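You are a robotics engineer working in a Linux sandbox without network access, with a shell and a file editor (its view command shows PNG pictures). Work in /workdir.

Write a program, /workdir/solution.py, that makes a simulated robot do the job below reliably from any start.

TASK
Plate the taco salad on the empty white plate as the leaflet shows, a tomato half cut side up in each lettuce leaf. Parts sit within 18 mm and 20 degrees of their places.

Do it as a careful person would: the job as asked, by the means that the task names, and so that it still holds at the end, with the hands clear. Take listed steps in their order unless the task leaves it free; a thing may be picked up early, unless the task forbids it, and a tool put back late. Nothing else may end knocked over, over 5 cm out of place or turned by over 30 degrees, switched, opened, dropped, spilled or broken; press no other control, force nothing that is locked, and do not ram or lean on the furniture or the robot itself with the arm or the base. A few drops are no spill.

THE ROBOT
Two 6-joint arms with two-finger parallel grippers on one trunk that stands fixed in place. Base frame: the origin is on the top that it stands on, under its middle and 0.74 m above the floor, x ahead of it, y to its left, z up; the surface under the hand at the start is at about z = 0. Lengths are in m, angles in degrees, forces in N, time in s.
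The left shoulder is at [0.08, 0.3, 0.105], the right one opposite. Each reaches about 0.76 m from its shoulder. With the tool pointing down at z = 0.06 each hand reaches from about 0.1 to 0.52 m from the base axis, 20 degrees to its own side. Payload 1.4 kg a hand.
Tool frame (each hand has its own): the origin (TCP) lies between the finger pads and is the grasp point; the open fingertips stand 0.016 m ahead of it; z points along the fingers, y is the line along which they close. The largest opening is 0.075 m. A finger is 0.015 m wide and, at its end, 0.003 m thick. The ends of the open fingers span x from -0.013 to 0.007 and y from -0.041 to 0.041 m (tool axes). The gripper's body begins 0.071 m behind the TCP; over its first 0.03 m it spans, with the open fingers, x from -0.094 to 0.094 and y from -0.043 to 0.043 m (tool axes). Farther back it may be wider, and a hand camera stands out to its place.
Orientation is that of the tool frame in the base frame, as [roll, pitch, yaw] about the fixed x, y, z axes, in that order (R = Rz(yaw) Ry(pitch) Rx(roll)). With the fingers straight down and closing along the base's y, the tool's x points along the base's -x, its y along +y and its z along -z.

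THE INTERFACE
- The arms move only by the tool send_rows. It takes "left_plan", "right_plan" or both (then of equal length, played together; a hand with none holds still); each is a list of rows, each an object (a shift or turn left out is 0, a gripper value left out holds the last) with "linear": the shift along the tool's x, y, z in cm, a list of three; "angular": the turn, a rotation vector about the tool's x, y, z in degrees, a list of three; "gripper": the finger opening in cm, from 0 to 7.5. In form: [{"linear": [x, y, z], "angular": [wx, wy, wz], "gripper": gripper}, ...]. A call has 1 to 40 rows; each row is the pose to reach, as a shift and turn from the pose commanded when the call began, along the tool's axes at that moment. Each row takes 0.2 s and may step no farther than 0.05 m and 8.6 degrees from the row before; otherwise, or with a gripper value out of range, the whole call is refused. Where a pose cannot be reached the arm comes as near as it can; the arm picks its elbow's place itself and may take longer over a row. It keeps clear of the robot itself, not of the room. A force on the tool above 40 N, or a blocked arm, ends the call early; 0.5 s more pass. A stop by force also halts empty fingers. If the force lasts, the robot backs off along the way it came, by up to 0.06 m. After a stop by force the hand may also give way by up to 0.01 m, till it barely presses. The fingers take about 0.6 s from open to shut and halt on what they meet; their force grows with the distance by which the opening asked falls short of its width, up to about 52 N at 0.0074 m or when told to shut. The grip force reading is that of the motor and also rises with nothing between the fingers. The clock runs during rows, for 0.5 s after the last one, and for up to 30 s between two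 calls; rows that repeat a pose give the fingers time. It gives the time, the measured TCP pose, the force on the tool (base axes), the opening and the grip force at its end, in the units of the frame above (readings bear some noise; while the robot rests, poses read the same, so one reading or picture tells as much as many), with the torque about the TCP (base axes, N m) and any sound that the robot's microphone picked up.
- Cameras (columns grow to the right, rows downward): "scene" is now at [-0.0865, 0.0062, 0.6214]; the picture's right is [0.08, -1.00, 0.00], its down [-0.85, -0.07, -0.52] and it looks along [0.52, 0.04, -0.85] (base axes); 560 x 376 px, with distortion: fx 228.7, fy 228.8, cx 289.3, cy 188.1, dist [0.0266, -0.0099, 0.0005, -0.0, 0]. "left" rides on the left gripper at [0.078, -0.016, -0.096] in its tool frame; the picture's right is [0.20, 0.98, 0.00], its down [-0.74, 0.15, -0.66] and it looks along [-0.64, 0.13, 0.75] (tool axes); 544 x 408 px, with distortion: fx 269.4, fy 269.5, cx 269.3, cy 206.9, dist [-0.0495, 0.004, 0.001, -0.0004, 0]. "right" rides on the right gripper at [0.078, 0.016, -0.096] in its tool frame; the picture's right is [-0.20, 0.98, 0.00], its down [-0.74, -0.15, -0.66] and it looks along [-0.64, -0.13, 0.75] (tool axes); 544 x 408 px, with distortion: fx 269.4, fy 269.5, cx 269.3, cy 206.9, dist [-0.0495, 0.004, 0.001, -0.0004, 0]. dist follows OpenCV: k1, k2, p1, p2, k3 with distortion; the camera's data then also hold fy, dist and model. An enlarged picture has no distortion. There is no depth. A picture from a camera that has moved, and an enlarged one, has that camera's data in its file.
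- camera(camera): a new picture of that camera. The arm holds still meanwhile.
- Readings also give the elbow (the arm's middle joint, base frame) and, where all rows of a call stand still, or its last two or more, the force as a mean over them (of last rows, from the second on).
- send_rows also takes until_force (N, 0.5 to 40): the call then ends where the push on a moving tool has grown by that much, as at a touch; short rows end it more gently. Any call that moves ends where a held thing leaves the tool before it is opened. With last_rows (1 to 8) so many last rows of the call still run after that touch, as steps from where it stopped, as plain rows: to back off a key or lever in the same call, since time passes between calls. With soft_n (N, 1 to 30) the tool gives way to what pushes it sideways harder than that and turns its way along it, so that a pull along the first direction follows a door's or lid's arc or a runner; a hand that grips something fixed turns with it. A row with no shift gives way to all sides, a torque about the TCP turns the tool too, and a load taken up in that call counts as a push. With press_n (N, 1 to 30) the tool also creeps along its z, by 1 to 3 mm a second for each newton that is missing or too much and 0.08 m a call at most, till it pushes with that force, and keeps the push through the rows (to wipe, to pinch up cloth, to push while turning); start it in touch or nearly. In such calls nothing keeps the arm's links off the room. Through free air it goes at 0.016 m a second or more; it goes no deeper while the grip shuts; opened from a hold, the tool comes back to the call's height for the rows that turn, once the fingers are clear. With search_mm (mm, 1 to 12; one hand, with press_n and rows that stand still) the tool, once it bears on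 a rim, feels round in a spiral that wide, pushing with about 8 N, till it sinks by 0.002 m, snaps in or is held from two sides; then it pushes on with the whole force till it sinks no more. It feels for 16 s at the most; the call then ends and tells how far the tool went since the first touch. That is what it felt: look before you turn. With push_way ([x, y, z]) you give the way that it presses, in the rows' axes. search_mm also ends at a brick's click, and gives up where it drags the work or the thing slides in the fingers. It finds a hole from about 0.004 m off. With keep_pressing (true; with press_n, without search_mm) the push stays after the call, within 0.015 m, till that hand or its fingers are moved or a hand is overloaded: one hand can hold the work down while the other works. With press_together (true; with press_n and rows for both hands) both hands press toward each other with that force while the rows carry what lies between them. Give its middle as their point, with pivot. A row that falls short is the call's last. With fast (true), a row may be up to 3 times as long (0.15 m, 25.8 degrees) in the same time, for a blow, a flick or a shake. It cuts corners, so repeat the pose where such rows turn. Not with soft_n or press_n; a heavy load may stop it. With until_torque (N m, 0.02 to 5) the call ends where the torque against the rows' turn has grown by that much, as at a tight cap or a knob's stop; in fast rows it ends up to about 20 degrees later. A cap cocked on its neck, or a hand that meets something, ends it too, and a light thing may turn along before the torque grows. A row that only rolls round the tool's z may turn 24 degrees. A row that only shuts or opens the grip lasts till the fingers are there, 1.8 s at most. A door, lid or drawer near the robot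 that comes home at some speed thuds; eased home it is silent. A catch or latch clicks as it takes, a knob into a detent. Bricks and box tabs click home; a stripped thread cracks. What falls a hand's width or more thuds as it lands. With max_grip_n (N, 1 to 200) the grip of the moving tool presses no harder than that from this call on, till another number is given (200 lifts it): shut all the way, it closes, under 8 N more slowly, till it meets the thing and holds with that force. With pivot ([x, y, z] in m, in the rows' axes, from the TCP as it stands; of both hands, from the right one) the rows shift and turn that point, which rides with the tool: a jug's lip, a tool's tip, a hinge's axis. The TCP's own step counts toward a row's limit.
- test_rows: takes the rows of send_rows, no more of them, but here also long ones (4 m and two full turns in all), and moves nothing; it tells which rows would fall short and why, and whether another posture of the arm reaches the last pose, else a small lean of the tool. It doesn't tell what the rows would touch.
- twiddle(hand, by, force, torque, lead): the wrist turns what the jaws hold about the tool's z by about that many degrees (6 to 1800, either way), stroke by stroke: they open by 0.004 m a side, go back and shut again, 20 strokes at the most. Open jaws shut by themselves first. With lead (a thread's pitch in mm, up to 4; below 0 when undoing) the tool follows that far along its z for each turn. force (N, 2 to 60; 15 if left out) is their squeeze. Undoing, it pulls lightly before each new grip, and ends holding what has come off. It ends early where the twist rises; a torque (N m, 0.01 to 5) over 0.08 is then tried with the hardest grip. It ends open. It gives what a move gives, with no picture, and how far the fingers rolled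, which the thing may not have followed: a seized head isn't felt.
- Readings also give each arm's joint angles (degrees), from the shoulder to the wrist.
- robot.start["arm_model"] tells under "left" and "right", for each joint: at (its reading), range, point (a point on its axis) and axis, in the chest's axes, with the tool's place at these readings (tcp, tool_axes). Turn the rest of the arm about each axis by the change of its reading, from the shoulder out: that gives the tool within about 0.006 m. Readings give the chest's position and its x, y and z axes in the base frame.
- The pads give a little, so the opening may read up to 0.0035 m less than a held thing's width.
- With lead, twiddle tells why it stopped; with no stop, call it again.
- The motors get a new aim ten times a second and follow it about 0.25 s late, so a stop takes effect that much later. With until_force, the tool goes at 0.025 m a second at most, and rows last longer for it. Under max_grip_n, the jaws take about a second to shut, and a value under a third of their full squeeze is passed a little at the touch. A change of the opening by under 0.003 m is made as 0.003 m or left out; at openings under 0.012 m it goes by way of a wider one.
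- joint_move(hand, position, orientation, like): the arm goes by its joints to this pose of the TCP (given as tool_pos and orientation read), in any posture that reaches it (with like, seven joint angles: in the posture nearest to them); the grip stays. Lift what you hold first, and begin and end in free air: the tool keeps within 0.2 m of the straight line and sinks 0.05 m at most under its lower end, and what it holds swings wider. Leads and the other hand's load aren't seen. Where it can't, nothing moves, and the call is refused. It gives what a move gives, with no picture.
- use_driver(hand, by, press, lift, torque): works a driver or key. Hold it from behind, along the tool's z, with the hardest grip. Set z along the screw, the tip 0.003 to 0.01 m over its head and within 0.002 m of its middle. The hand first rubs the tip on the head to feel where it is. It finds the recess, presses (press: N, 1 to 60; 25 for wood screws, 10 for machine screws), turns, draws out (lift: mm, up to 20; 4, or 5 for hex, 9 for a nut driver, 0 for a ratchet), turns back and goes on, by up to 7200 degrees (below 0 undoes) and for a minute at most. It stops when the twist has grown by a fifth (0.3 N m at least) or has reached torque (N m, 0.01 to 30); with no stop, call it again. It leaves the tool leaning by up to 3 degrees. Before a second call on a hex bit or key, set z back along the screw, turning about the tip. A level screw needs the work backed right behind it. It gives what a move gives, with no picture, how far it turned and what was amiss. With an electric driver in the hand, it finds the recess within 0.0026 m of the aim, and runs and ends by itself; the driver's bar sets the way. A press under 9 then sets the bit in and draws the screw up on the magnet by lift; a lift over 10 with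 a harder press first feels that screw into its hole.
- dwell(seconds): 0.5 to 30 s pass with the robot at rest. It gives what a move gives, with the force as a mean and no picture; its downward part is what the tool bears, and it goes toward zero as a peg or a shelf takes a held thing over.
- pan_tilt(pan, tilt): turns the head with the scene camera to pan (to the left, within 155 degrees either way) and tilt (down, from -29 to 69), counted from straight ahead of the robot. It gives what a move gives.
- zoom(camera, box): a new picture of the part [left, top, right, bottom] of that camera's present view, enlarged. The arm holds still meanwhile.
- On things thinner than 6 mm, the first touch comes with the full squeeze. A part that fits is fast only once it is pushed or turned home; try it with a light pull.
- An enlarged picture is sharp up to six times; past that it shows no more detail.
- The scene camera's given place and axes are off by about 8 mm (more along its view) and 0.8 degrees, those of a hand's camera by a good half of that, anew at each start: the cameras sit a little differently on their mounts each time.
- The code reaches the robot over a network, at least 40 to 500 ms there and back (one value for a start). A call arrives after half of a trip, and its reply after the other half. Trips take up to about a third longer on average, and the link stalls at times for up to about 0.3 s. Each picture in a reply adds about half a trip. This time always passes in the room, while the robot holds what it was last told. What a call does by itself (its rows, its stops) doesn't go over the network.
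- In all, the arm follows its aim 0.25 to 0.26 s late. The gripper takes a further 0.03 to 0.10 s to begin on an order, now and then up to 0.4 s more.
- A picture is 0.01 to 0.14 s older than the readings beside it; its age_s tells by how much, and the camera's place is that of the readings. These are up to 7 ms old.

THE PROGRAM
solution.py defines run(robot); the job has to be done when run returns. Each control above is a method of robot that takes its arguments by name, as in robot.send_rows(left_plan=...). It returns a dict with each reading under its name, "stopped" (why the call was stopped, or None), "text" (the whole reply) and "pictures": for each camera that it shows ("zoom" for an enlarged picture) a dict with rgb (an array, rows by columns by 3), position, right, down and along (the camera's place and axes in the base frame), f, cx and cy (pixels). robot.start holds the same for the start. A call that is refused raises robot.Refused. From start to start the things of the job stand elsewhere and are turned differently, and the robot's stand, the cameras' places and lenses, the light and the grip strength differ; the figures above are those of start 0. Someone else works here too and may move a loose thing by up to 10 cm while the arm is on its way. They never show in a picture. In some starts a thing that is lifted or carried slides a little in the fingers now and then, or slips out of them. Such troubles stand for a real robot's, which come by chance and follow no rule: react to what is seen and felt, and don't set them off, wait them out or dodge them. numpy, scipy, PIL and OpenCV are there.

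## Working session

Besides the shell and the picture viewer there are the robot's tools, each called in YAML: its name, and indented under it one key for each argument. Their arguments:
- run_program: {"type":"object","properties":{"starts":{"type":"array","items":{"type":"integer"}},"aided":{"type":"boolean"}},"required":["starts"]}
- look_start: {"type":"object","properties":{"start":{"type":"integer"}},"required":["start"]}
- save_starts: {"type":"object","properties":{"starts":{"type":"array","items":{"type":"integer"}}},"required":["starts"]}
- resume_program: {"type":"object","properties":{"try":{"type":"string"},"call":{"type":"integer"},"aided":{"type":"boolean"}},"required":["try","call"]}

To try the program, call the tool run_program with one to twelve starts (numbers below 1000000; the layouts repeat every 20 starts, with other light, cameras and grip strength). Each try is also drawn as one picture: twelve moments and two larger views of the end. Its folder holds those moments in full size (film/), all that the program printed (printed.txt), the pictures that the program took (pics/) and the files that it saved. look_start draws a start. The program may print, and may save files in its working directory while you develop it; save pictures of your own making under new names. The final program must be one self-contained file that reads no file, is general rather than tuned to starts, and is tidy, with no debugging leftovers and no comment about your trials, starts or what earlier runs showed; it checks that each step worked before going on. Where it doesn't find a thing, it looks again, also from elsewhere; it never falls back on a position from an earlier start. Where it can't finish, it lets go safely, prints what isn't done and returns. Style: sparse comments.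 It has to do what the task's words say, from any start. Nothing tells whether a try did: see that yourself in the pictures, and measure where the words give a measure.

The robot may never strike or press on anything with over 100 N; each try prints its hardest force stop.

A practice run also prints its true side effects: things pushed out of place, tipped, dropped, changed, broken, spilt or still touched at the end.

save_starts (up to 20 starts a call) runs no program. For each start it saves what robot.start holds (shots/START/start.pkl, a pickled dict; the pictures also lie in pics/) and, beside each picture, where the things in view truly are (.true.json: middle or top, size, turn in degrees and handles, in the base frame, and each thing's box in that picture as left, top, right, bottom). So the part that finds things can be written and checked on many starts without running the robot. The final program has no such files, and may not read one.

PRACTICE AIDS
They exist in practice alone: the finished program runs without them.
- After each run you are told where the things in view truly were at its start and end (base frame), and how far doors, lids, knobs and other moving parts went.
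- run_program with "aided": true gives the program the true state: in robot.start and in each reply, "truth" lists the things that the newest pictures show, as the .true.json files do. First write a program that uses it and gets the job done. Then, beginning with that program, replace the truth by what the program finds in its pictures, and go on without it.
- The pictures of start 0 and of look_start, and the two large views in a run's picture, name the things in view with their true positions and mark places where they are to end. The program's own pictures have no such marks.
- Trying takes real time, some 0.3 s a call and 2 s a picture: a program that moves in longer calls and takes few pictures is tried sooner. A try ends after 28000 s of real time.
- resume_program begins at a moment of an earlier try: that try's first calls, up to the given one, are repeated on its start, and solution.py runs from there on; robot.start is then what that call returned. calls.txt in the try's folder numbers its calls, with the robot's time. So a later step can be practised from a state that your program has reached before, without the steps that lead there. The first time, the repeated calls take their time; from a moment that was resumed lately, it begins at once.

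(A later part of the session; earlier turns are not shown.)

run_program:
  starts: [73,82,71,93,97,81,91,80,83,85,87,88]
  aided: true

```text
start 73: the program ran to its end; ended at 890 s after 530 calls; force stops 0; side effects: none; picture: runs/080_start73/film.png
truly, at the start (base frame, m): serving plate middle [0.286, 0.154, 0.012], turned -92.0 degrees; filled tortilla bowl middle [0.443, 0.448, 0.033], turned -85.0 degrees; salsa pot middle [0.198, 0.358, 0.022], turned 83.0 degrees; sour cream pot middle [0.262, 0.369, 0.022], turned -84.0 degrees; lettuce leaf middle [0.174, -0.079, 0.018], turned 151.0 degrees; vine tomato half middle [0.414, -0.194, 0.015], turned 105.0 degrees; lettuce leaf middle [0.3, -0.09, 0.018], turned -91.0 degrees; vine tomato half middle [0.404, -0.252, 0.015], turned 6.0 degrees; lettuce leaf middle [0.33, -0.266, 0.016], turned 106.0 degrees; vine tomato half middle [0.315, -0.175, 0.015], turned -90.0 degrees; lime wedge middle [0.261, -0.205, 0.019], turned -90.0 degrees; lime wedge middle [0.206, -0.205, 0.019], turned -84.0 degrees; prep board middle [0.305, 0.418, 0.004], turned -90.0 degrees; prep board middle [0.3, -0.145, 0.004], turned -90.0 degrees; plating leaflet middle [0.565, 0.116, 0.133], turned -93.0 degrees; checked tea towel middle [0.317, 0.685, 0.024], its own corners [[0.354, 0.634, 0.001], [0.196, 0.702, 0.001], [0.243, 0.618, 0.001], [0.503, 0.749, 0.001]], 17% lying open
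truly, at the end (base frame, m): serving plate middle [0.286, 0.154, 0.012], turned -92.0 degrees; filled tortilla bowl middle [0.287, 0.153, 0.033], turned -87.0 degrees; salsa pot middle [0.2, 0.185, 0.021], turned -11.0 degrees; sour cream pot middle [0.204, 0.111, 0.021], turned 139.0 degrees; lettuce leaf middle [0.313, 0.244, 0.017], turned 161.0 degrees; vine tomato half middle [0.381, 0.155, 0.017], turned -172.0 degrees; lettuce leaf middle [0.321, 0.068, 0.017], turned -158.0 degrees; vine tomato half middle [0.308, 0.247, 0.017], turned 12.0 degrees; lettuce leaf middle [0.379, 0.157, 0.017], turned 91.0 degrees; vine tomato half middle [0.321, 0.07, 0.017], turned 103.0 degrees; lime wedge middle [0.251, 0.068, 0.018], turned 159.0 degrees; lime wedge middle [0.239, 0.233, 0.018], turned 29.0 degrees; checked tea towel middle [0.317, 0.685, 0.024], its own corners [[0.354, 0.634, 0.001], [0.196, 0.702, 0.001], [0.243, 0.618, 0.001], [0.503, 0.749, 0.001]], 17% lying open; prep board middle [0.305, 0.418, 0.004], turned -90.0 degrees
  STOP 100 stopped in row 1 (left hand): the held thing left the tool; the commanded pose is now the measured one
  STOP 109 stopped in row 4 (left hand): the held thing left the tool; the commanded pose is now the measured one
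The taco salad is plated.
FINAL tries {('bowl', None): 2.0} cpu 59
SCORE bow1/3 lea4/1 lea9/3 lea2/0 tom4 tom15 tom1 sou6 sal7 lim9/4 lim5/4

start 82: the program ran to its end; ended at 741 s after 508 calls; force stops 0; side effects: none; picture: runs/080_start82/film.png
truly, at the start (base frame, m): serving plate middle [0.322, 0.01, 0.012], turned -89.0 degrees; filled tortilla bowl middle [0.476, 0.364, 0.034], turned 172.0 degrees; salsa pot middle [0.255, 0.32, 0.022], turned 162.0 degrees; sour cream pot middle [0.263, 0.237, 0.022], turned -111.0 degrees; lettuce leaf middle [0.267, -0.24, 0.018], turned -86.0 degrees; vine tomato half middle [0.459, -0.42, 0.01], turned -119.0 degrees; lettuce leaf middle [0.35, -0.24, 0.018], turned -91.0 degrees; vine tomato half middle [0.405, -0.375, 0.015], turned -90.0 degrees; lettuce leaf middle [0.455, -0.235, 0.018], turned 31.0 degrees; vine tomato half middle [0.467, -0.338, 0.015], turned 28.0 degrees; lime wedge middle [0.173, -0.238, 0.012], turned 116.0 degrees; lime wedge middle [0.256, -0.355, 0.019], turned -84.0 degrees; prep board middle [0.377, 0.291, 0.004], turned -87.0 degrees; prep board middle [0.35, -0.295, 0.004], turned -90.0 degrees; checked tea towel middle [0.367, 0.535, 0.024], its own corners [[0.404, 0.484, 0.001], [0.246, 0.552, 0.001], [0.293, 0.468, 0.001], [0.553, 0.599, 0.001]], 17% lying open; plating leaflet middle [0.628, 0.004, 0.133], turned -90.0 degrees
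truly, at the end (base frame, m): serving plate middle [0.248, 0.045, 0.012], turned -89.0 degrees; filled tortilla bowl middle [0.246, 0.045, 0.033], turned -93.0 degrees; sour cream pot middle [0.164, 0.008, 0.021], turned 62.0 degrees; lettuce leaf middle [0.28, -0.041, 0.017], turned -159.0 degrees; vine tomato half middle [0.29, 0.131, 0.017], turned 63.0 degrees; lettuce leaf middle [0.342, 0.043, 0.017], turned -93.0 degrees; vine tomato half middle [0.342, 0.038, 0.017], turned -52.0 degrees; lettuce leaf middle [0.286, 0.131, 0.017], turned 155.0 degrees; lime wedge middle [0.112, -0.075, 0.012], turned -71.0 degrees; prep board middle [0.35, -0.295, 0.004], turned -90.0 degrees; prep board middle [0.377, 0.291, 0.004], turned -87.0 degrees
  STOP 260 stopped in row 1 (right hand): the held thing left the tool; the commanded pose is now the measured one
  STOP 261 stopped in row 12 (right hand): the held thing left the tool; the commanded pose is now the measured one
the lime did not come down; looking again
no grasp on the lime is in reach; looking again
no grasp on the lime is in reach; looking again
no grasp on the lime is in reach; looking again
Giving up: the left arm is blocked
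Not done: lime at -115 degrees
FINAL tries {('lime', -115): 1.6} cpu 47
SCORE bow2/-3 lea4/-3 lea4/-3 lea3/-1 tom8 tom8 tom98 sou1 sal2 lim225/-96 lim105/134

start 71: the program ran to its end; ended at 677 s after 447 calls; force stops 0; side effects: none; picture: runs/080_start71/film.png
truly, at the start (base frame, m): serving plate middle [0.297, 0.003, 0.012], turned 91.0 degrees; filled tortilla bowl middle [0.344, 0.375, 0.034], turned -28.0 degrees; salsa pot middle [0.199, 0.296, 0.015], turned 155.0 degrees; sour cream pot middle [0.26, 0.244, 0.022], turned 76.0 degrees; lettuce leaf middle [0.164, -0.198, 0.011], turned -23.0 degrees; vine tomato half middle [0.386, -0.374, 0.015], turned 148.0 degrees; lettuce leaf middle [0.265, -0.237, 0.018], turned -85.0 degrees; vine tomato half middle [0.487, -0.26, 0.011], turned -80.0 degrees; lettuce leaf middle [0.471, -0.4, 0.018], turned 81.0 degrees; vine tomato half middle [0.403, -0.258, 0.015], turned -93.0 degrees; lime wedge middle [0.311, -0.355, 0.019], turned -90.0 degrees; lime wedge middle [0.256, -0.355, 0.019], turned -84.0 degrees; prep board middle [0.355, 0.28, 0.004], turned -99.0 degrees; prep board middle [0.35, -0.295, 0.004], turned -90.0 degrees; checked tea towel middle [0.367, 0.535, 0.024], its own corners [[0.404, 0.484, 0.001], [0.246, 0.552, 0.001], [0.293, 0.468, 0.001], [0.553, 0.599, 0.001]], 17% lying open; plating leaflet middle [0.622, 0.005, 0.133], turned -90.0 degrees
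truly, at the end (base frame, m): serving plate middle [0.297, 0.003, 0.012], turned 91.0 degrees; filled tortilla bowl middle [0.295, 0.007, 0.033], turned -91.0 degrees; salsa pot middle [0.212, 0.041, 0.021], turned 30.0 degrees; sour cream pot middle [0.213, -0.034, 0.021], turned -142.0 degrees; lettuce leaf middle [0.393, 0.003, 0.017], turned -83.0 degrees; vine tomato half middle [0.393, 0.004, 0.017], turned -85.0 degrees; lettuce leaf middle [0.332, -0.079, 0.017], turned -158.0 degrees; vine tomato half middle [0.333, 0.091, 0.017], turned -1.0 degrees; lettuce leaf middle [0.334, 0.094, 0.017], turned 156.0 degrees; vine tomato half middle [0.333, -0.081, 0.017], turned -66.0 degrees; lime wedge middle [0.259, -0.077, 0.018], turned 155.0 degrees; lime wedge middle [0.257, 0.086, 0.018], turned 25.0 degrees; checked tea towel middle [0.367, 0.535, 0.024], its own corners [[0.404, 0.484, 0.001], [0.246, 0.552, 0.001], [0.293, 0.468, 0.001], [0.553, 0.599, 0.001]], 17% lying open
no grasp on the tomato is in reach; looking again
The taco salad is plated.
FINAL tries {('tomato', 68): 1.4} cpu 42
SCORE bow4/-1 lea5/7 lea7/-2 lea3/0 tom5 tom4 tom2 sou1 sal2 lim2/0 lim3/0

start 93: the program ran to its end; ended at 1054 s after 584 calls; force stops 0; side effects: none; picture: runs/080_start93/film.png
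truly, at the start (base frame, m): serving plate middle [0.286, 0.154, 0.012], turned -92.0 degrees; filled tortilla bowl middle [0.443, 0.448, 0.033], turned -85.0 degrees; salsa pot middle [0.198, 0.358, 0.022], turned 83.0 degrees; sour cream pot middle [0.262, 0.369, 0.022], turned -84.0 degrees; lettuce leaf middle [0.174, -0.079, 0.018], turned 151.0 degrees; vine tomato half middle [0.414, -0.194, 0.015], turned 105.0 degrees; lettuce leaf middle [0.3, -0.09, 0.018], turned -91.0 degrees; vine tomato half middle [0.404, -0.252, 0.015], turned 6.0 degrees; lettuce leaf middle [0.33, -0.266, 0.016], turned 106.0 degrees; vine tomato half middle [0.315, -0.175, 0.015], turned -90.0 degrees; lime wedge middle [0.261, -0.205, 0.019], turned -90.0 degrees; lime wedge middle [0.206, -0.205, 0.019], turned -84.0 degrees; prep board middle [0.305, 0.418, 0.004], turned -90.0 degrees; prep board middle [0.3, -0.145, 0.004], turned -90.0 degrees; plating leaflet middle [0.565, 0.116, 0.133], turned -93.0 degrees; checked tea towel middle [0.317, 0.685, 0.024], its own corners [[0.354, 0.634, 0.001], [0.196, 0.702, 0.001], [0.243, 0.618, 0.001], [0.503, 0.749, 0.001]], 17% lying open
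truly, at the end (base frame, m): serving plate middle [0.286, 0.154, 0.012], turned -92.0 degrees; filled tortilla bowl middle [0.286, 0.152, 0.033], turned -85.0 degrees; salsa pot middle [0.201, 0.185, 0.021], turned -11.0 degrees; sour cream pot middle [0.203, 0.11, 0.021], turned 91.0 degrees; lettuce leaf middle [0.318, 0.243, 0.017], turned 160.0 degrees; vine tomato half middle [0.383, 0.154, 0.017], turned 70.0 degrees; lettuce leaf middle [0.324, 0.071, 0.017], turned -156.0 degrees; vine tomato half middle [0.312, 0.243, 0.017], turned 142.0 degrees; lettuce leaf middle [0.38, 0.156, 0.017], turned -86.0 degrees; vine tomato half middle [0.33, 0.073, 0.017], turned 157.0 degrees; lime wedge middle [0.252, 0.067, 0.018], turned 159.0 degrees; lime wedge middle [0.242, 0.235, 0.018], turned 30.0 degrees; checked tea towel middle [0.317, 0.685, 0.024], its own corners [[0.354, 0.634, 0.001], [0.196, 0.702, 0.001], [0.243, 0.618, 0.001], [0.503, 0.749, 0.001]], 17% lying open; prep board middle [0.305, 0.418, 0.004], turned -90.0 degrees
  STOP 117 stopped in row 1 (left hand): the held thing left the tool; the commanded pose is now the measured one
The taco salad is plated.
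FINAL tries {('leaf', 68): 2.0, ('tomato', 68): 3.2} cpu 52
SCORE bow2/5 lea4/4 lea5/2 lea4/2 tom6 tom9 tom10 sou7 sal6 lim6/5 lim6/4

start 97: the program ran to its end; ended at 1080 s after 962 calls; force stops 0; side effects: none; picture: runs/080_start97/film.png
truly, at the start (base frame, m): serving plate middle [0.351, 0.103, 0.012], turned -89.0 degrees; filled tortilla bowl middle [0.416, 0.478, 0.033], turned -74.0 degrees; salsa pot middle [0.166, 0.307, 0.015], turned 120.0 degrees; sour cream pot middle [0.246, 0.312, 0.022], turned 126.0 degrees; lettuce leaf middle [0.244, -0.091, 0.018], turned 4.0 degrees; vine tomato half middle [0.357, -0.294, 0.015], turned 80.0 degrees; lettuce leaf middle [0.35, -0.14, 0.018], turned -91.0 degrees; vine tomato half middle [0.476, -0.266, 0.015], turned -135.0 degrees; lettuce leaf middle [0.447, -0.14, 0.018], turned 175.0 degrees; vine tomato half middle [0.417, -0.268, 0.015], turned -71.0 degrees; lime wedge middle [0.311, -0.255, 0.019], turned -90.0 degrees; lime wedge middle [0.256, -0.255, 0.019], turned -84.0 degrees; prep board middle [0.35, 0.375, 0.004], turned -90.0 degrees; prep board middle [0.35, -0.195, 0.004], turned -90.0 degrees; plating leaflet middle [0.614, 0.097, 0.133], turned -90.0 degrees; checked tea towel middle [0.367, 0.635, 0.024], its own corners [[0.404, 0.584, 0.001], [0.246, 0.652, 0.001], [0.293, 0.568, 0.001], [0.553, 0.699, 0.001]], 17% lying open
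truly, at the end (base frame, m): serving plate middle [0.284, 0.108, 0.012], turned -89.0 degrees; filled tortilla bowl middle [0.286, 0.109, 0.033], turned -91.0 degrees; salsa pot middle [0.2, 0.15, 0.021], turned -48.0 degrees; sour cream pot middle [0.2, 0.071, 0.021], turned -42.0 degrees; lettuce leaf middle [0.315, 0.021, 0.017], turned -158.0 degrees; vine tomato half middle [0.311, 0.174, 0.022], turned 178.0 degrees; lettuce leaf middle [0.315, 0.171, 0.025], turned -60.0 degrees; vine tomato half middle [0.376, 0.104, 0.017], turned -37.0 degrees; lettuce leaf middle [0.377, 0.105, 0.017], turned -93.0 degrees; vine tomato half middle [0.313, 0.022, 0.017], turned -30.0 degrees; lime wedge middle [0.246, 0.026, 0.018], turned 152.0 degrees; lime wedge middle [0.247, 0.19, 0.018], turned 24.0 degrees; checked tea towel middle [0.367, 0.635, 0.024], its own corners [[0.404, 0.584, 0.001], [0.246, 0.652, 0.001], [0.293, 0.568, 0.001], [0.553, 0.699, 0.001]], 17% lying open; prep board middle [0.35, 0.375, 0.004], turned -90.0 degrees
truly, parts that move: light switch rocker turns from -7 (shut) to 7 (open) degrees: 7 at the start, 7 to 7 on the way, 7 at the end
  STOP 131 stopped in row 1 (right hand): the held thing left the tool; the commanded pose is now the measured one
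  STOP 261 stopped in row 1 (right hand): the held thing left the tool; the commanded pose is now the measured one
no grasp on the leaf is in reach; looking again
no grasp on the leaf is in reach; looking again
no grasp on the leaf is in reach; looking again
no grasp on the leaf is in reach; looking again
no grasp on the leaf is in reach; looking again
no grasp on the leaf is in reach; looking again
no grasp on the leaf is in reach; looking again
no grasp on the leaf is in reach; looking again
no grasp on the leaf is in reach; looking again
no grasp on the leaf is in reach; looking again
no grasp on the leaf is in reach; looking again
the fingers missed the lime; looking again
no grasp on the leaf is in reach; looking again
no grasp on the leaf is in reach; looking again
no grasp on the leaf is in reach; looking again
no grasp on the leaf is in reach; looking again
no grasp on the leaf is in reach; looking again
Not done: leaf at 68 degrees, tomato at 68 degrees
FINAL tries {('leaf', 68): 5.0, ('tomato', 68): 5, ('lime', 115): 2.0, ('lime', -115): 2.2} cpu 96
SCORE bow2/-1 lea4/-3 lea22/-38t70 lea4/0 tom4 tom20t70 tom5 sou1 sal5 lim2/-1 lim1/-3

start 81: the program ran to its end; ended at 737 s after 459 calls; force stops 0; side effects: none; picture: runs/080_start81/film.png
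truly, at the start (base frame, m): serving plate middle [0.36, 0.0, 0.012], turned -90.0 degrees; filled tortilla bowl middle [0.417, 0.368, 0.034], turned -163.0 degrees; salsa pot middle [0.209, 0.302, 0.02], turned -145.0 degrees; sour cream pot middle [0.304, 0.259, 0.022], turned 75.0 degrees; lettuce leaf middle [0.2, -0.22, 0.014], turned -49.0 degrees; vine tomato half middle [0.459, -0.405, 0.015], turned 155.0 degrees; lettuce leaf middle [0.35, -0.24, 0.018], turned -91.0 degrees; vine tomato half middle [0.398, -0.381, 0.015], turned -166.0 degrees; lettuce leaf middle [0.487, -0.32, 0.015], turned -81.0 degrees; vine tomato half middle [0.365, -0.325, 0.015], turned -90.0 degrees; lime wedge middle [0.311, -0.355, 0.019], turned -90.0 degrees; lime wedge middle [0.256, -0.355, 0.019], turned -84.0 degrees; prep board middle [0.349, 0.278, 0.004], turned -88.0 degrees; prep board middle [0.35, -0.295, 0.004], turned -90.0 degrees; checked tea towel middle [0.367, 0.535, 0.024], its own corners [[0.404, 0.484, 0.001], [0.246, 0.552, 0.001], [0.293, 0.468, 0.001], [0.553, 0.599, 0.001]], 17% lying open; plating leaflet middle [0.629, -0.004, 0.133], turned -92.0 degrees
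truly, at the end (base frame, m): serving plate middle [0.36, 0.0, 0.012], turned -90.0 degrees; filled tortilla bowl middle [0.36, 0.003, 0.033], turned -89.0 degrees; salsa pot middle [0.274, 0.036, 0.021], turned 100.0 degrees; sour cream pot middle [0.277, -0.038, 0.021], turned -82.0 degrees; lettuce leaf middle [0.453, -0.001, 0.017], turned -90.0 degrees; vine tomato half middle [0.403, 0.075, 0.017], turned 172.0 degrees; lettuce leaf middle [0.393, -0.086, 0.017], turned -160.0 degrees; vine tomato half middle [0.454, -0.003, 0.017], turned -103.0 degrees; lettuce leaf middle [0.401, 0.079, 0.017], turned -32.0 degrees; vine tomato half middle [0.39, -0.085, 0.017], turned -151.0 degrees; lime wedge middle [0.327, 0.081, 0.018], turned 25.0 degrees; lime wedge middle [0.322, -0.084, 0.018], turned 157.0 degrees; checked tea towel middle [0.367, 0.535, 0.024], its own corners [[0.404, 0.484, 0.001], [0.246, 0.552, 0.001], [0.293, 0.468, 0.001], [0.553, 0.599, 0.001]], 17% lying open
  STOP 184 stopped in row 1 (right hand): the held thing left the tool; the commanded pose is now the measured one
The taco salad is plated.
FINAL tries {} cpu 41
SCORE bow3/1 lea2/0 lea9/-10 lea2/-2 tom4 tom13 tom4 sou1 sal3 lim6/0 lim2/2

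start 91: the program ran to its end; ended at 961 s after 572 calls; force stops 0; side effects: none; picture: runs/080_start91/film.png
truly, at the start (base frame, m): serving plate middle [0.297, 0.003, 0.012], turned 91.0 degrees; filled tortilla bowl middle [0.344, 0.375, 0.034], turned -28.0 degrees; salsa pot middle [0.199, 0.296, 0.015], turned 155.0 degrees; sour cream pot middle [0.26, 0.244, 0.022], turned 76.0 degrees; lettuce leaf middle [0.164, -0.198, 0.011], turned -23.0 degrees; vine tomato half middle [0.386, -0.374, 0.015], turned 148.0 degrees; lettuce leaf middle [0.265, -0.237, 0.018], turned -85.0 degrees; vine tomato half middle [0.487, -0.26, 0.011], turned -80.0 degrees; lettuce leaf middle [0.471, -0.4, 0.018], turned 81.0 degrees; vine tomato half middle [0.403, -0.258, 0.015], turned -93.0 degrees; lime wedge middle [0.311, -0.355, 0.019], turned -90.0 degrees; lime wedge middle [0.256, -0.355, 0.019], turned -84.0 degrees; prep board middle [0.355, 0.28, 0.004], turned -99.0 degrees; prep board middle [0.35, -0.295, 0.004], turned -90.0 degrees; checked tea towel middle [0.367, 0.535, 0.024], its own corners [[0.404, 0.484, 0.001], [0.246, 0.552, 0.001], [0.293, 0.468, 0.001], [0.553, 0.599, 0.001]], 17% lying open; plating leaflet middle [0.622, 0.005, 0.133], turned -90.0 degrees
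truly, at the end (base frame, m): serving plate middle [0.297, 0.003, 0.012], turned 91.0 degrees; filled tortilla bowl middle [0.295, 0.007, 0.033], turned -90.0 degrees; salsa pot middle [0.212, 0.037, 0.021], turned -70.0 degrees; sour cream pot middle [0.212, -0.034, 0.021], turned -151.0 degrees; lettuce leaf middle [0.389, 0.004, 0.017], turned -91.0 degrees; vine tomato half middle [0.391, 0.003, 0.017], turned -111.0 degrees; lettuce leaf middle [0.33, -0.079, 0.017], turned -159.0 degrees; vine tomato half middle [0.335, 0.097, 0.017], turned -16.0 degrees; lettuce leaf middle [0.333, 0.096, 0.017], turned 162.0 degrees; vine tomato half middle [0.329, -0.081, 0.017], turned -71.0 degrees; lime wedge middle [0.259, -0.08, 0.018], turned 155.0 degrees; lime wedge middle [0.259, 0.088, 0.018], turned 24.0 degrees; checked tea towel middle [0.367, 0.535, 0.024], its own corners [[0.404, 0.484, 0.001], [0.246, 0.552, 0.001], [0.293, 0.468, 0.001], [0.553, 0.599, 0.001]], 17% lying open
  STOP 53 stopped in row 1 (left hand): the held thing left the tool; the commanded pose is now the measured one
  STOP 178 stopped in row 1 (left hand): the held thing left the tool; the commanded pose is now the measured one
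  STOP 208 stopped in row 1 (right hand): the held thing left the tool; the commanded pose is now the measured one
no grasp on the tomato is in reach; looking again
no grasp on the tomato is in reach; looking again
no grasp on the tomato is in reach; looking again
no grasp on the tomato is in reach; looking again
no grasp on the tomato is in reach; looking again
no grasp on the tomato is in reach; looking again
no grasp on the tomato is in reach; looking again
no grasp on the tomato is in reach; looking again
no grasp on the tomato is in reach; looking again
no grasp on the tomato is in reach; looking again
  STOP 364 stopped in row 1 (right hand): the held thing left the tool; the commanded pose is now the measured one
the fingers missed the lime; looking again
the lime did not come down; looking again
The taco salad is plated.
FINAL tries {('tomato', 68): 4.8, ('lime', -115): 1.6} cpu 62
SCORE bow4/0 lea1/-1 lea9/4 lea3/-1 tom3 tom10 tom2 sou2 sal4 lim3/-1 lim1/0

start 80: the program ran to its end; ended at 823 s after 549 calls; force stops 0; side effects: none; picture: runs/080_start80/film.png
truly, at the start (base frame, m): serving plate middle [0.356, -0.005, 0.012], turned -93.0 degrees; filled tortilla bowl middle [0.444, 0.346, 0.034], turned -146.0 degrees; salsa pot middle [0.308, 0.285, 0.022], turned 76.0 degrees; sour cream pot middle [0.167, 0.245, 0.015], turned -65.0 degrees; lettuce leaf middle [0.235, -0.225, 0.018], turned 86.0 degrees; vine tomato half middle [0.488, -0.391, 0.011], turned 99.0 degrees; lettuce leaf middle [0.3, -0.225, 0.018], turned -93.0 degrees; vine tomato half middle [0.413, -0.346, 0.015], turned 135.0 degrees; lettuce leaf middle [0.433, -0.24, 0.018], turned -96.0 degrees; lime wedge middle [0.311, -0.355, 0.019],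 turned -90.0 degrees; lime wedge middle [0.256, -0.355, 0.019], turned -84.0 degrees; prep board middle [0.352, 0.29, 0.004], turned -96.0 degrees; prep board middle [0.35, -0.295, 0.004], turned -90.0 degrees; checked tea towel middle [0.367, 0.535, 0.024], its own corners [[0.404, 0.484, 0.001], [0.246, 0.552, 0.001], [0.293, 0.468, 0.001], [0.553, 0.599, 0.001]], 17% lying open; plating leaflet middle [0.625, 0.0, 0.133], turned -90.0 degrees
truly, at the end (base frame, m): serving plate middle [0.356, -0.005, 0.012], turned -93.0 degrees; filled tortilla bowl middle [0.355, -0.003, 0.033], turned -90.0 degrees; salsa pot middle [0.27, 0.031, 0.021], turned 147.0 degrees; sour cream pot middle [0.273, -0.044, 0.021], turned 133.0 degrees; lettuce leaf middle [0.393, 0.086, 0.017], turned 154.0 degrees; vine tomato half middle [0.393, 0.083, 0.017], turned 176.0 degrees; lettuce leaf middle [0.442, -0.005, 0.017], turned -89.0 degrees; vine tomato half middle [0.393, -0.092, 0.017], turned -173.0 degrees; lettuce leaf middle [0.391, -0.091, 0.017], turned -159.0 degrees; vine tomato half middle [0.442, -0.005, 0.017], turned -173.0 degrees; lime wedge middle [0.319, 0.077, 0.018], turned 26.0 degrees; lime wedge middle [0.319, -0.09, 0.018], turned 158.0 degrees; checked tea towel middle [0.367, 0.535, 0.024], its own corners [[0.404, 0.484, 0.001], [0.246, 0.552, 0.001], [0.293, 0.468, 0.001], [0.553, 0.599, 0.001]], 17% lying open
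  STOP 59 stopped in row 18 (left hand): the held thing left the tool; the commanded pose is now the measured one
the fingers missed the leaf; looking again
  STOP 254 stopped in row 1 (left hand): the held thing left the tool; the commanded pose is now the measured one
no grasp on the tomato is in reach; looking again
no grasp on the tomato is in reach; looking again
no grasp on the tomato is in reach; looking again
no grasp on the tomato is in reach; looking again
no grasp on the tomato is in reach; looking again
The taco salad is plated.
FINAL tries {('leaf', -68): 2.0, ('tomato', 68): 2.8} cpu 56
SCORE bow2/0 lea5/1 lea7/-4 lea2/-1 tom5 tom5 tom4 sou2 sal3 lim2/1 lim3/3

start 83: the program ran to its end; ended at 851 s after 435 calls; force stops 0; side effects: none; picture: runs/080_start83/film.png
truly, at the start (base frame, m): serving plate middle [0.344, 0.111, 0.012], turned -89.0 degrees; filled tortilla bowl middle [0.438, 0.355, 0.034], turned -172.0 degrees; salsa pot middle [0.314, 0.37, 0.022], turned -120.0 degrees; sour cream pot middle [0.212, 0.329, 0.02], turned 1.0 degrees; lettuce leaf middle [0.249, -0.151, 0.018], turned -84.0 degrees; vine tomato half middle [0.469, -0.242, 0.015], turned -73.0 degrees; lettuce leaf middle [0.35, -0.14, 0.018], turned -91.0 degrees; vine tomato half middle [0.262, -0.287, 0.015], turned 65.0 degrees; lettuce leaf middle [0.435, -0.107, 0.018], turned -112.0 degrees; vine tomato half middle [0.374, -0.309, 0.015], turned -13.0 degrees; lime wedge middle [0.311, -0.255, 0.019], turned -90.0 degrees; lime wedge middle [0.176, -0.094, 0.012], turned 147.0 degrees; prep board middle [0.35, 0.375, 0.004], turned -90.0 degrees; prep board middle [0.35, -0.195, 0.004], turned -90.0 degrees; plating leaflet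 middle [0.62, 0.096, 0.133], turned -91.0 degrees; checked tea towel middle [0.367, 0.635, 0.024], its own corners [[0.404, 0.584, 0.001], [0.246, 0.652, 0.001], [0.293, 0.568, 0.001], [0.553, 0.699, 0.001]], 17% lying open
truly, at the end (base frame, m): serving plate middle [0.344, 0.111, 0.012], turned -89.0 degrees; filled tortilla bowl middle [0.34, 0.108, 0.033], turned -86.0 degrees; salsa pot middle [0.257, 0.146, 0.021], turned -88.0 degrees; sour cream pot middle [0.259, 0.07, 0.021], turned -110.0 degrees; lettuce leaf middle [0.44, 0.112, 0.017], turned 91.0 degrees; vine tomato half middle [0.379, 0.025, 0.017], turned 176.0 degrees; lettuce leaf middle [0.381, 0.025, 0.017], turned -159.0 degrees; vine tomato half middle [0.37, 0.2, 0.017], turned 142.0 degrees; lettuce leaf middle [0.374, 0.199, 0.017], turned 158.0 degrees; vine tomato half middle [0.441, 0.109, 0.017], turned -44.0 degrees; lime wedge middle [0.299, 0.194, 0.018], turned 28.0 degrees; lime wedge middle [0.308, 0.026, 0.018], turned 157.0 degrees; checked tea towel middle [0.367, 0.635, 0.024], its own corners [[0.404, 0.584, 0.001], [0.246, 0.652, 0.001], [0.293, 0.568, 0.001], [0.553, 0.699, 0.001]], 17% lying open
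The taco salad is plated.
FINAL tries {} cpu 43
SCORE bow5/4 lea5/1 lea5/0 lea3/-1 tom6 tom9 tom2 sou4 sal4 lim7/3 lim4/2

start 85: the program ran to its end; ended at 826 s after 504 calls; force stops 0; side effects: none; picture: runs/080_start85/film.png
truly, at the start (base frame, m): serving plate middle [0.303, 0.099, 0.012], turned 173.0 degrees; filled tortilla bowl middle [0.444, 0.371, 0.034], turned -4.0 degrees; salsa pot middle [0.318, 0.32, 0.022], turned 16.0 degrees; sour cream pot middle [0.21, 0.354, 0.02], turned 154.0 degrees; lettuce leaf middle [0.256, -0.145, 0.018], turned -169.0 degrees; vine tomato half middle [0.461, -0.257, 0.015], turned 78.0 degrees; lettuce leaf middle [0.347, -0.252, 0.018], turned -4.0 degrees; vine tomato half middle [0.337, -0.32, 0.01], turned -75.0 degrees; lettuce leaf middle [0.475, -0.195, 0.018], turned 172.0 degrees; vine tomato half middle [0.457, -0.318, 0.011], turned 35.0 degrees; lime wedge middle [0.171, -0.126, 0.012], turned 72.0 degrees; lime wedge middle [0.256, -0.255, 0.019], turned -84.0 degrees; prep board middle [0.35, 0.375, 0.004], turned -90.0 degrees; prep board middle [0.35, -0.195, 0.004], turned -90.0 degrees; plating leaflet middle [0.626, 0.088, 0.133], turned -88.0 degrees; checked tea towel middle [0.367, 0.635, 0.024], its own corners [[0.404, 0.584, 0.001], [0.246, 0.652, 0.001], [0.293, 0.568, 0.001], [0.553, 0.699, 0.001]], 17% lying open
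truly, at the end (base frame, m): serving plate middle [0.303, 0.099, 0.012], turned 173.0 degrees; filled tortilla bowl middle [0.303, 0.101, 0.033], turned -90.0 degrees; salsa pot middle [0.22, 0.136, 0.021], turned 140.0 degrees; sour cream pot middle [0.219, 0.064, 0.021], turned 15.0 degrees; lettuce leaf middle [0.334, 0.012, 0.017], turned 27.0 degrees; vine tomato half middle [0.328, 0.009, 0.017], turned 45.0 degrees; lettuce leaf middle [0.349, 0.187, 0.017], turned 160.0 degrees; vine tomato half middle [0.395, 0.091, 0.017], turned 21.0 degrees; lettuce leaf middle [0.398, 0.094, 0.017], turned 87.0 degrees; vine tomato half middle [0.348, 0.189, 0.017], turned -165.0 degrees; lime wedge middle [0.261, 0.018, 0.018], turned 152.0 degrees; lime wedge middle [0.266, 0.183, 0.018], turned 24.0 degrees; checked tea towel middle [0.367, 0.635, 0.024], its own corners [[0.404, 0.584, 0.001], [0.246, 0.652, 0.001], [0.293, 0.568, 0.001], [0.553, 0.699, 0.001]], 17% lying open; prep board middle [0.35, 0.375, 0.004], turned -90.0 degrees
  STOP 52 stopped in row 1 (left hand): the held thing left the tool; the commanded pose is now the measured one
  STOP 87 stopped in row 1 (left hand): the held thing left the tool; the commanded pose is now the measured one
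  STOP 150 stopped in row 1 (left hand): the held thing left the tool; the commanded pose is now the measured one
the leaf is not where it was; looking again
  STOP 194 stopped in row 1 (right hand): the held thing left the tool; the commanded pose is now the measured one
  STOP 320 stopped in row 1 (right hand): the held thing left the tool; the commanded pose is now the measured one
The taco salad is plated.
FINAL tries {('leaf', 68): 1.6, ('tomato', 68): 2.0, ('lime', 115): 2.0} cpu 48
SCORE bow2/0 lea6/-3 lea12/2 lea4/5 tom8 tom12 tom11 sou2 sal0 lim2/-1 lim4/-3

start 87: the program ran to its end; ended at 729 s after 596 calls; force stops 0; side effects: none; picture: runs/080_start87/film.png
truly, at the start (base frame, m): serving plate middle [0.341, 0.055, 0.012], turned -85.0 degrees; filled tortilla bowl middle [0.444, 0.404, 0.034], turned 55.0 degrees; salsa pot middle [0.171, 0.352, 0.015], turned -179.0 degrees; sour cream pot middle [0.246, 0.298, 0.022], turned 31.0 degrees; lettuce leaf middle [0.201, -0.167, 0.014], turned 138.0 degrees; vine tomato half middle [0.488, -0.364, 0.008], turned 77.0 degrees; lettuce leaf middle [0.312, -0.183, 0.018], turned 140.0 degrees; vine tomato half middle [0.378, -0.326, 0.015], turned 93.0 degrees; lettuce leaf middle [0.474, -0.245, 0.018], turned -156.0 degrees; vine tomato half middle [0.367, -0.273, 0.015], turned -90.0 degrees; lime wedge middle [0.313, -0.303, 0.019], turned -90.0 degrees; lime wedge middle [0.258, -0.303, 0.019], turned -84.0 degrees; prep board middle [0.36, 0.329, 0.004], turned -91.0 degrees; prep board middle [0.351, -0.243, 0.004], turned -90.0 degrees; checked tea towel middle [0.367, 0.585, 0.024], its own corners [[0.404, 0.534, 0.001], [0.246, 0.602, 0.001], [0.293, 0.518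, 0.001], [0.553, 0.649, 0.001]], 17% lying open; plating leaflet middle [0.627, 0.04, 0.133], turned -93.0 degrees
truly, at the end (base frame, m): serving plate middle [0.341, 0.055, 0.012], turned -85.0 degrees; filled tortilla bowl middle [0.339, 0.057, 0.033], turned -88.0 degrees; salsa pot middle [0.256, 0.09, 0.021], turned 21.0 degrees; sour cream pot middle [0.258, 0.015, 0.021], turned -2.0 degrees; lettuce leaf middle [0.44, 0.057, 0.025], turned 87.0 degrees; vine tomato half middle [0.488, -0.364, 0.008], turned 77.0 degrees; lettuce leaf middle [0.381, -0.027, 0.017], turned 24.0 degrees; vine tomato half middle [0.439, 0.057, 0.022], turned 137.0 degrees; lettuce leaf middle [0.375, 0.143, 0.017], turned -22.0 degrees; vine tomato half middle [0.383, -0.026, 0.017], turned -81.0 degrees; lime wedge middle [0.302, 0.138, 0.018], turned 28.0 degrees; lime wedge middle [0.304, -0.025, 0.018], turned 159.0 degrees; checked tea towel middle [0.367, 0.585, 0.024], its own corners [[0.404, 0.534, 0.001], [0.246, 0.602, 0.001], [0.293, 0.518, 0.001], [0.553, 0.649, 0.001]], 17% lying open
  STOP 63 stopped in row 4 (left hand): the held thing left the tool; the commanded pose is now the measured one
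  STOP 151 stopped in row 1 (right hand): the held thing left the tool; the commanded pose is now the measured one
the fingers missed the tomato; looking again
no grasp on the tomato is in reach; looking again
no grasp on the tomato is in reach; looking again
no grasp on the tomato is in reach; looking again
no grasp on the tomato is in reach; looking again
no grasp on the tomato is in reach; looking again
no grasp on the tomato is in reach; looking again
no grasp on the tomato is in reach; looking again
no grasp on the tomato is in reach; looking again
no grasp on the tomato is in reach; looking again
no grasp on the tomato is in reach; looking again
no grasp on the tomato is in reach; looking again
no grasp on the tomato is in reach; looking again
no grasp on the tomato is in reach; looking again
no grasp on the tomato is in reach; looking again
no grasp on the tomato is in reach; looking again
no grasp on the tomato is in reach; looking again
no grasp on the tomato is in reach; looking again
no grasp on the tomato is in reach; looking again
no grasp on the tomato is in reach; looking again
no grasp on the tomato is in reach; looking again
no grasp on the tomato is in reach; looking again
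no grasp on the tomato is in reach; looking again
no grasp on the tomato is in reach; looking again
no grasp on the tomato is in reach; looking again
no grasp on the tomato is in reach; looking again
no grasp on the tomato is in reach; looking again
no grasp on the tomato is in reach; looking again
no grasp on the tomato is in reach; looking again
no grasp on the tomato is in reach; looking again
no grasp on the tomato is in reach; looking again
no grasp on the tomato is in reach; looking again
no grasp on the tomato is in reach; looking again
no grasp on the tomato is in reach; looking again
Not done: tomato at 0 degrees, tomato at 68 degrees
FINAL tries {('tomato', 0): 5.0, ('tomato', 68): 5.0} cpu 87
SCORE bow3/2 lea8/-3t71 lea4/0 lea6/2 tom7t71 tom104t71 tom9 sou3 sal3 lim1/3 lim3/4

start 88: the program ran to its end; ended at 770 s after 505 calls; force stops 0; side effects: none; picture: runs/080_start88/film.png
truly, at the start (base frame, m): serving plate middle [0.36, 0.1, 0.012], turned -90.0 degrees; filled tortilla bowl middle [0.436, 0.359, 0.034], turned 9.0 degrees; salsa pot middle [0.325, 0.321, 0.022], turned 89.0 degrees; lettuce leaf middle [0.267, -0.14, 0.018], turned -86.0 degrees; vine tomato half middle [0.257, -0.319, 0.01], turned -175.0 degrees; lettuce leaf middle [0.35, -0.14, 0.018], turned -91.0 degrees; vine tomato half middle [0.309, -0.32, 0.01], turned 62.0 degrees; lettuce leaf middle [0.474, -0.115, 0.018], turned 109.0 degrees; vine tomato half middle [0.471, -0.266, 0.015], turned -54.0 degrees; lime wedge middle [0.311, -0.255, 0.019], turned -90.0 degrees; lime wedge middle [0.256, -0.255, 0.019], turned -84.0 degrees; prep board middle [0.366, 0.401, 0.004], turned -80.0 degrees; prep board middle [0.35, -0.195, 0.004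], turned -90.0 degrees; plating leaflet middle [0.628, 0.086, 0.133], turned -89.0 degrees; checked tea towel middle [0.367, 0.635, 0.024], its own corners [[0.404, 0.584, 0.001], [0.246, 0.652, 0.001], [0.293, 0.568, 0.001], [0.553, 0.699, 0.001]], 17% lying open
truly, at the end (base frame, m): serving plate middle [0.313, 0.143, 0.012], turned -89.0 degrees; filled tortilla bowl middle [0.313, 0.148, 0.033], turned -91.0 degrees; salsa pot middle [0.228, 0.18, 0.021], turned -17.0 degrees; sour cream pot middle [0.23, 0.104, 0.021], turned 12.0 degrees; lettuce leaf middle [0.408, 0.144, 0.017], turned 89.0 degrees; vine tomato half middle [0.345, 0.231, 0.017], turned 149.0 degrees; lettuce leaf middle [0.347, 0.061, 0.017], turned -158.0 degrees; vine tomato half middle [0.409, 0.145, 0.017], turned 164.0 degrees; lettuce leaf middle [0.347, 0.232, 0.017], turned 160.0 degrees; vine tomato half middle [0.346, 0.063, 0.017], turned 97.0 degrees; lime wedge middle [0.274, 0.226, 0.018], turned 25.0 degrees; lime wedge middle [0.272, 0.061, 0.018], turned 156.0 degrees; checked tea towel middle [0.367, 0.635, 0.024], its own corners [[0.404, 0.584, 0.001], [0.246, 0.652, 0.001], [0.293, 0.568, 0.001], [0.553, 0.699, 0.001]], 17% lying open
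  STOP 160 stopped in row 1 (right hand): the held thing left the tool; the commanded pose is now the measured one
  STOP 191 stopped in row 1 (left hand): the held thing left the tool; the commanded pose is now the measured one
The taco salad is plated.
FINAL tries {} cpu 47
SCORE bow5/-1 lea4/-1 lea5/2 lea2/0 tom5 tom4 tom5 sou2 sal2 lim1/0 lim3/1
```

```bash
cd /workdir; grep -v "touch" runs/080_start87/log.txt | sed -n '38,105p' | cut -c1-190
```

```text
options [(9.6, 68, 'r', True), (24.0, 68, 'r', False)]
  hover leaf True (0.45 1.00) shift [-7.1 -8.3 -2.5] z 6.2 tilt 0 | err [ -9.9 -20.3  -1.3] yaw -2 ttilt 0 z 0.018
  STOP 151 stopped in row 1 (right hand): the held thing left the tool; the commanded pose is now the measured one
  SHORT []
  shut True 0.0444 2.3 tilt 10 opening 68 elbow 82
  in hand 0.36 [1.  0.7 0.8] [ 2.5  1.  -1.1] 0.0444 2.2 | err [-7.  -2.2  2.9] yaw -1 ttilt 1 z 0.048
  rim [33, 33] 33 [ 2.5 -0.  -0.8]
  set down 0.3 tilt 11 lean 0 off [0. 0. 0.] elbow 117
  rim [34, 33] 34 [-0.6  0.6 -0.9]
  put (0.40 1.00) [1.4 0.7 2. ] yaw -2 tilt 0 | err [-3.  -0.9  1.5] yaw -3 ttilt 0 z 0.011
SURVEY 170 11  worst leaf 0.67 bow2/3 lea3/5 lea3/6
options [(6.9, 68, 'l', False), (18.0, 68, 'r', False)]
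  hover leaf True (0.46 1.00) shift [1.2 3.4 1.5] z 2.3 tilt 0 | err [ 1.1 -6.4  1.8] yaw -3 ttilt 0 z 0.011
  shut True 0.0444 2.3 tilt 0 opening 68 elbow 93
  detour 30 4.41 0.49
  in hand 0.36 [ 0.  -0.7  0.2] [ 2.1  0.3 -1.7] 0.0444 2.3 | err [  1.5 -12.7   0.1] yaw -2 ttilt 12 z 0.091
  rim [50, 50] 51 [ 1.3 -0.4  0.9]
  set down 4.3 tilt 10 lean 12 off [1.3 3.2 2.6] elbow 94
  rim [67, 66] 67 [1.3 0.7 0.2]
  put (0.69 1.00) [1.7 2.9 2.3] yaw -3 tilt 0 | err [  2.5 -12.6   1.8] yaw -4 ttilt 0 z 0.017
SURVEY 200 11  worst leaf 0.84 bow1/3 lea3/4 lea2/8 lea3/5
options [(3.0, -68, 'r', False), (3.4, -68, 'r', False)]
  hover tomato True (0.05 1.00) shift [-3.   1.2  0.9] z 8.3 tilt 0 | err [ -3.5 -11.2   1.6] yaw -1 ttilt 0 z 0.015
  shut True 0.0292 1.3 tilt 0 opening 52 elbow 111
  in hand 0.42 [0.5 0.1 0.8] [-0.   0.6 -0.2] 0.0292 1.4 | err [ -2.1 -13.3   0.4] yaw -2 ttilt 0 z 0.064
  rim [47, 47] 47 [-2.3 -1.2  0.9]
  set down 1.1 tilt 0 lean 0 off [0. 0. 0.] elbow 87
  rim [61, 61] 61 [-1.3  0.1 -0. ]
  put (0.12 1.00) [ 1.  -2.5 -3.1] yaw -1 tilt 0 | err [ -4.3 -17.   -2.7] yaw 11 ttilt 0 z 0.017
SURVEY 230 11  worst leaf 0.49 bow1/4 lea3/3 lea2/5 lea3/5 tom6/3
options [(5.8, 0, 'r', False), (6.1, 0, 'r', False)]
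  hover tomato True (0.05 1.00) shift [-4.9 -2.3 -0.1] z 8.0 tilt 0 | err [ -5.4 -14.9   1.3] yaw -39 ttilt 0 z 0.015
  shut True 0.0292 1.5 tilt 10 opening 52 elbow 110
  detour 26 1.24 0.86
  in hand 1.41 [ 0.3 -0.4  0.4] [ 0.   0.6 -0.2] 0.0292 1.7 | err [ -4.5 -13.6   4.1] yaw -41 ttilt 10 z 0.063
  rim [42, 42] 44 [-0.3 -5.1 -1.1]
  set down 3.6 tilt 20 lean 10 off [0.  0.  0.1] elbow 53
  rim [54, 54] 53 [-1.4 -0.9 -1.4]
  put (0.16 1.00) [6.1 1.8 0.9] yaw -25 tilt 0 | err [  0.3 -18.7   0.2] yaw -37 ttilt 12 z 0.018
SURVEY 262 11  worst leaf 0.6 bow1/4 lea3/4 lea2/6 lea3/5 tom9/1 tom6/3
options [(7.4, 0, 'l', False), (9.3, 0, 'r', False)]
  hover tomato True (0.09 1.00) shift [ 2.1 -7.7 -1.1] z 7.8 tilt 13 | err [  3.5 -19.4  -1.8] yaw -43 ttilt 12 z 0.018
  miss [-0.1  0.  -0.4] [-0.3 -2.1  6.7] then [ 0.6 -1.6 -2. ]
  shut False 0.0252 0.3 tilt 3 opening 41 elbow 55
the fingers missed the tomato; looking again
  lost tomato [444.5  52.3  16.2] (0.63 0.05)
SURVEY 304 11  worst leaf 0.94 bow1/4 lea3/9 lea2/7 lea3/5 tom6/5
options [(1000.1, 0, 'l', False), (1000.1, 0, 'r', False)]
no grasp on the tomato is in reach; looking again
SURVEY 309 11  worst leaf 0.92 bow1/4 lea3/9 lea2/5 lea3/4 tom6/3
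options [(1002.1, 0, 'l', False), (1002.1, 0, 'r', False)]
no grasp on the tomato is in reach; looking again
SURVEY 314 11  worst leaf 0.91 bow1/4 lea3/9 lea2/3 lea3/4 tom6/3
options [(1004.1, 0, 'l', False), (1004.1, 0, 'r', False)]
no grasp on the tomato is in reach; looking again
SURVEY 319 11  worst leaf 0.93 bow1/4 lea3/9 lea2/5 lea3/5 tom6/3
options [(1006.1, 0, 'l', False), (1006.1, 0, 'r', False)]
no grasp on the tomato is in reach; looking again
SURVEY 324 11  worst leaf 0.9 bow1/4 lea3/9 lea2/8 lea3/5 tom6/4
options [(1006.1, 0, 'l', True), (1006.1, 0, 'r', True)]
no grasp on the tomato is in reach; looking again
SURVEY 329 11  worst leaf 0.92 bow1/4 lea3/9 lea2/8 lea3/4 tom6/3
options [(1006.1, 0, 'l', True), (1006.1, 0, 'r', True)]
no grasp on the tomato is in reach; looking again
SURVEY 334 11  worst leaf 0.94 bow1/4 lea3/9 lea2/8 lea3/5 tom6/5
options [(1006.1, 0, 'l', True), (1006.1, 0, 'r', True)]
no grasp on the tomato is in reach; looking again
SURVEY 339 11  worst leaf 0.95 bow1/4 lea3/9 lea2/8 lea3/5 tom6/3
```

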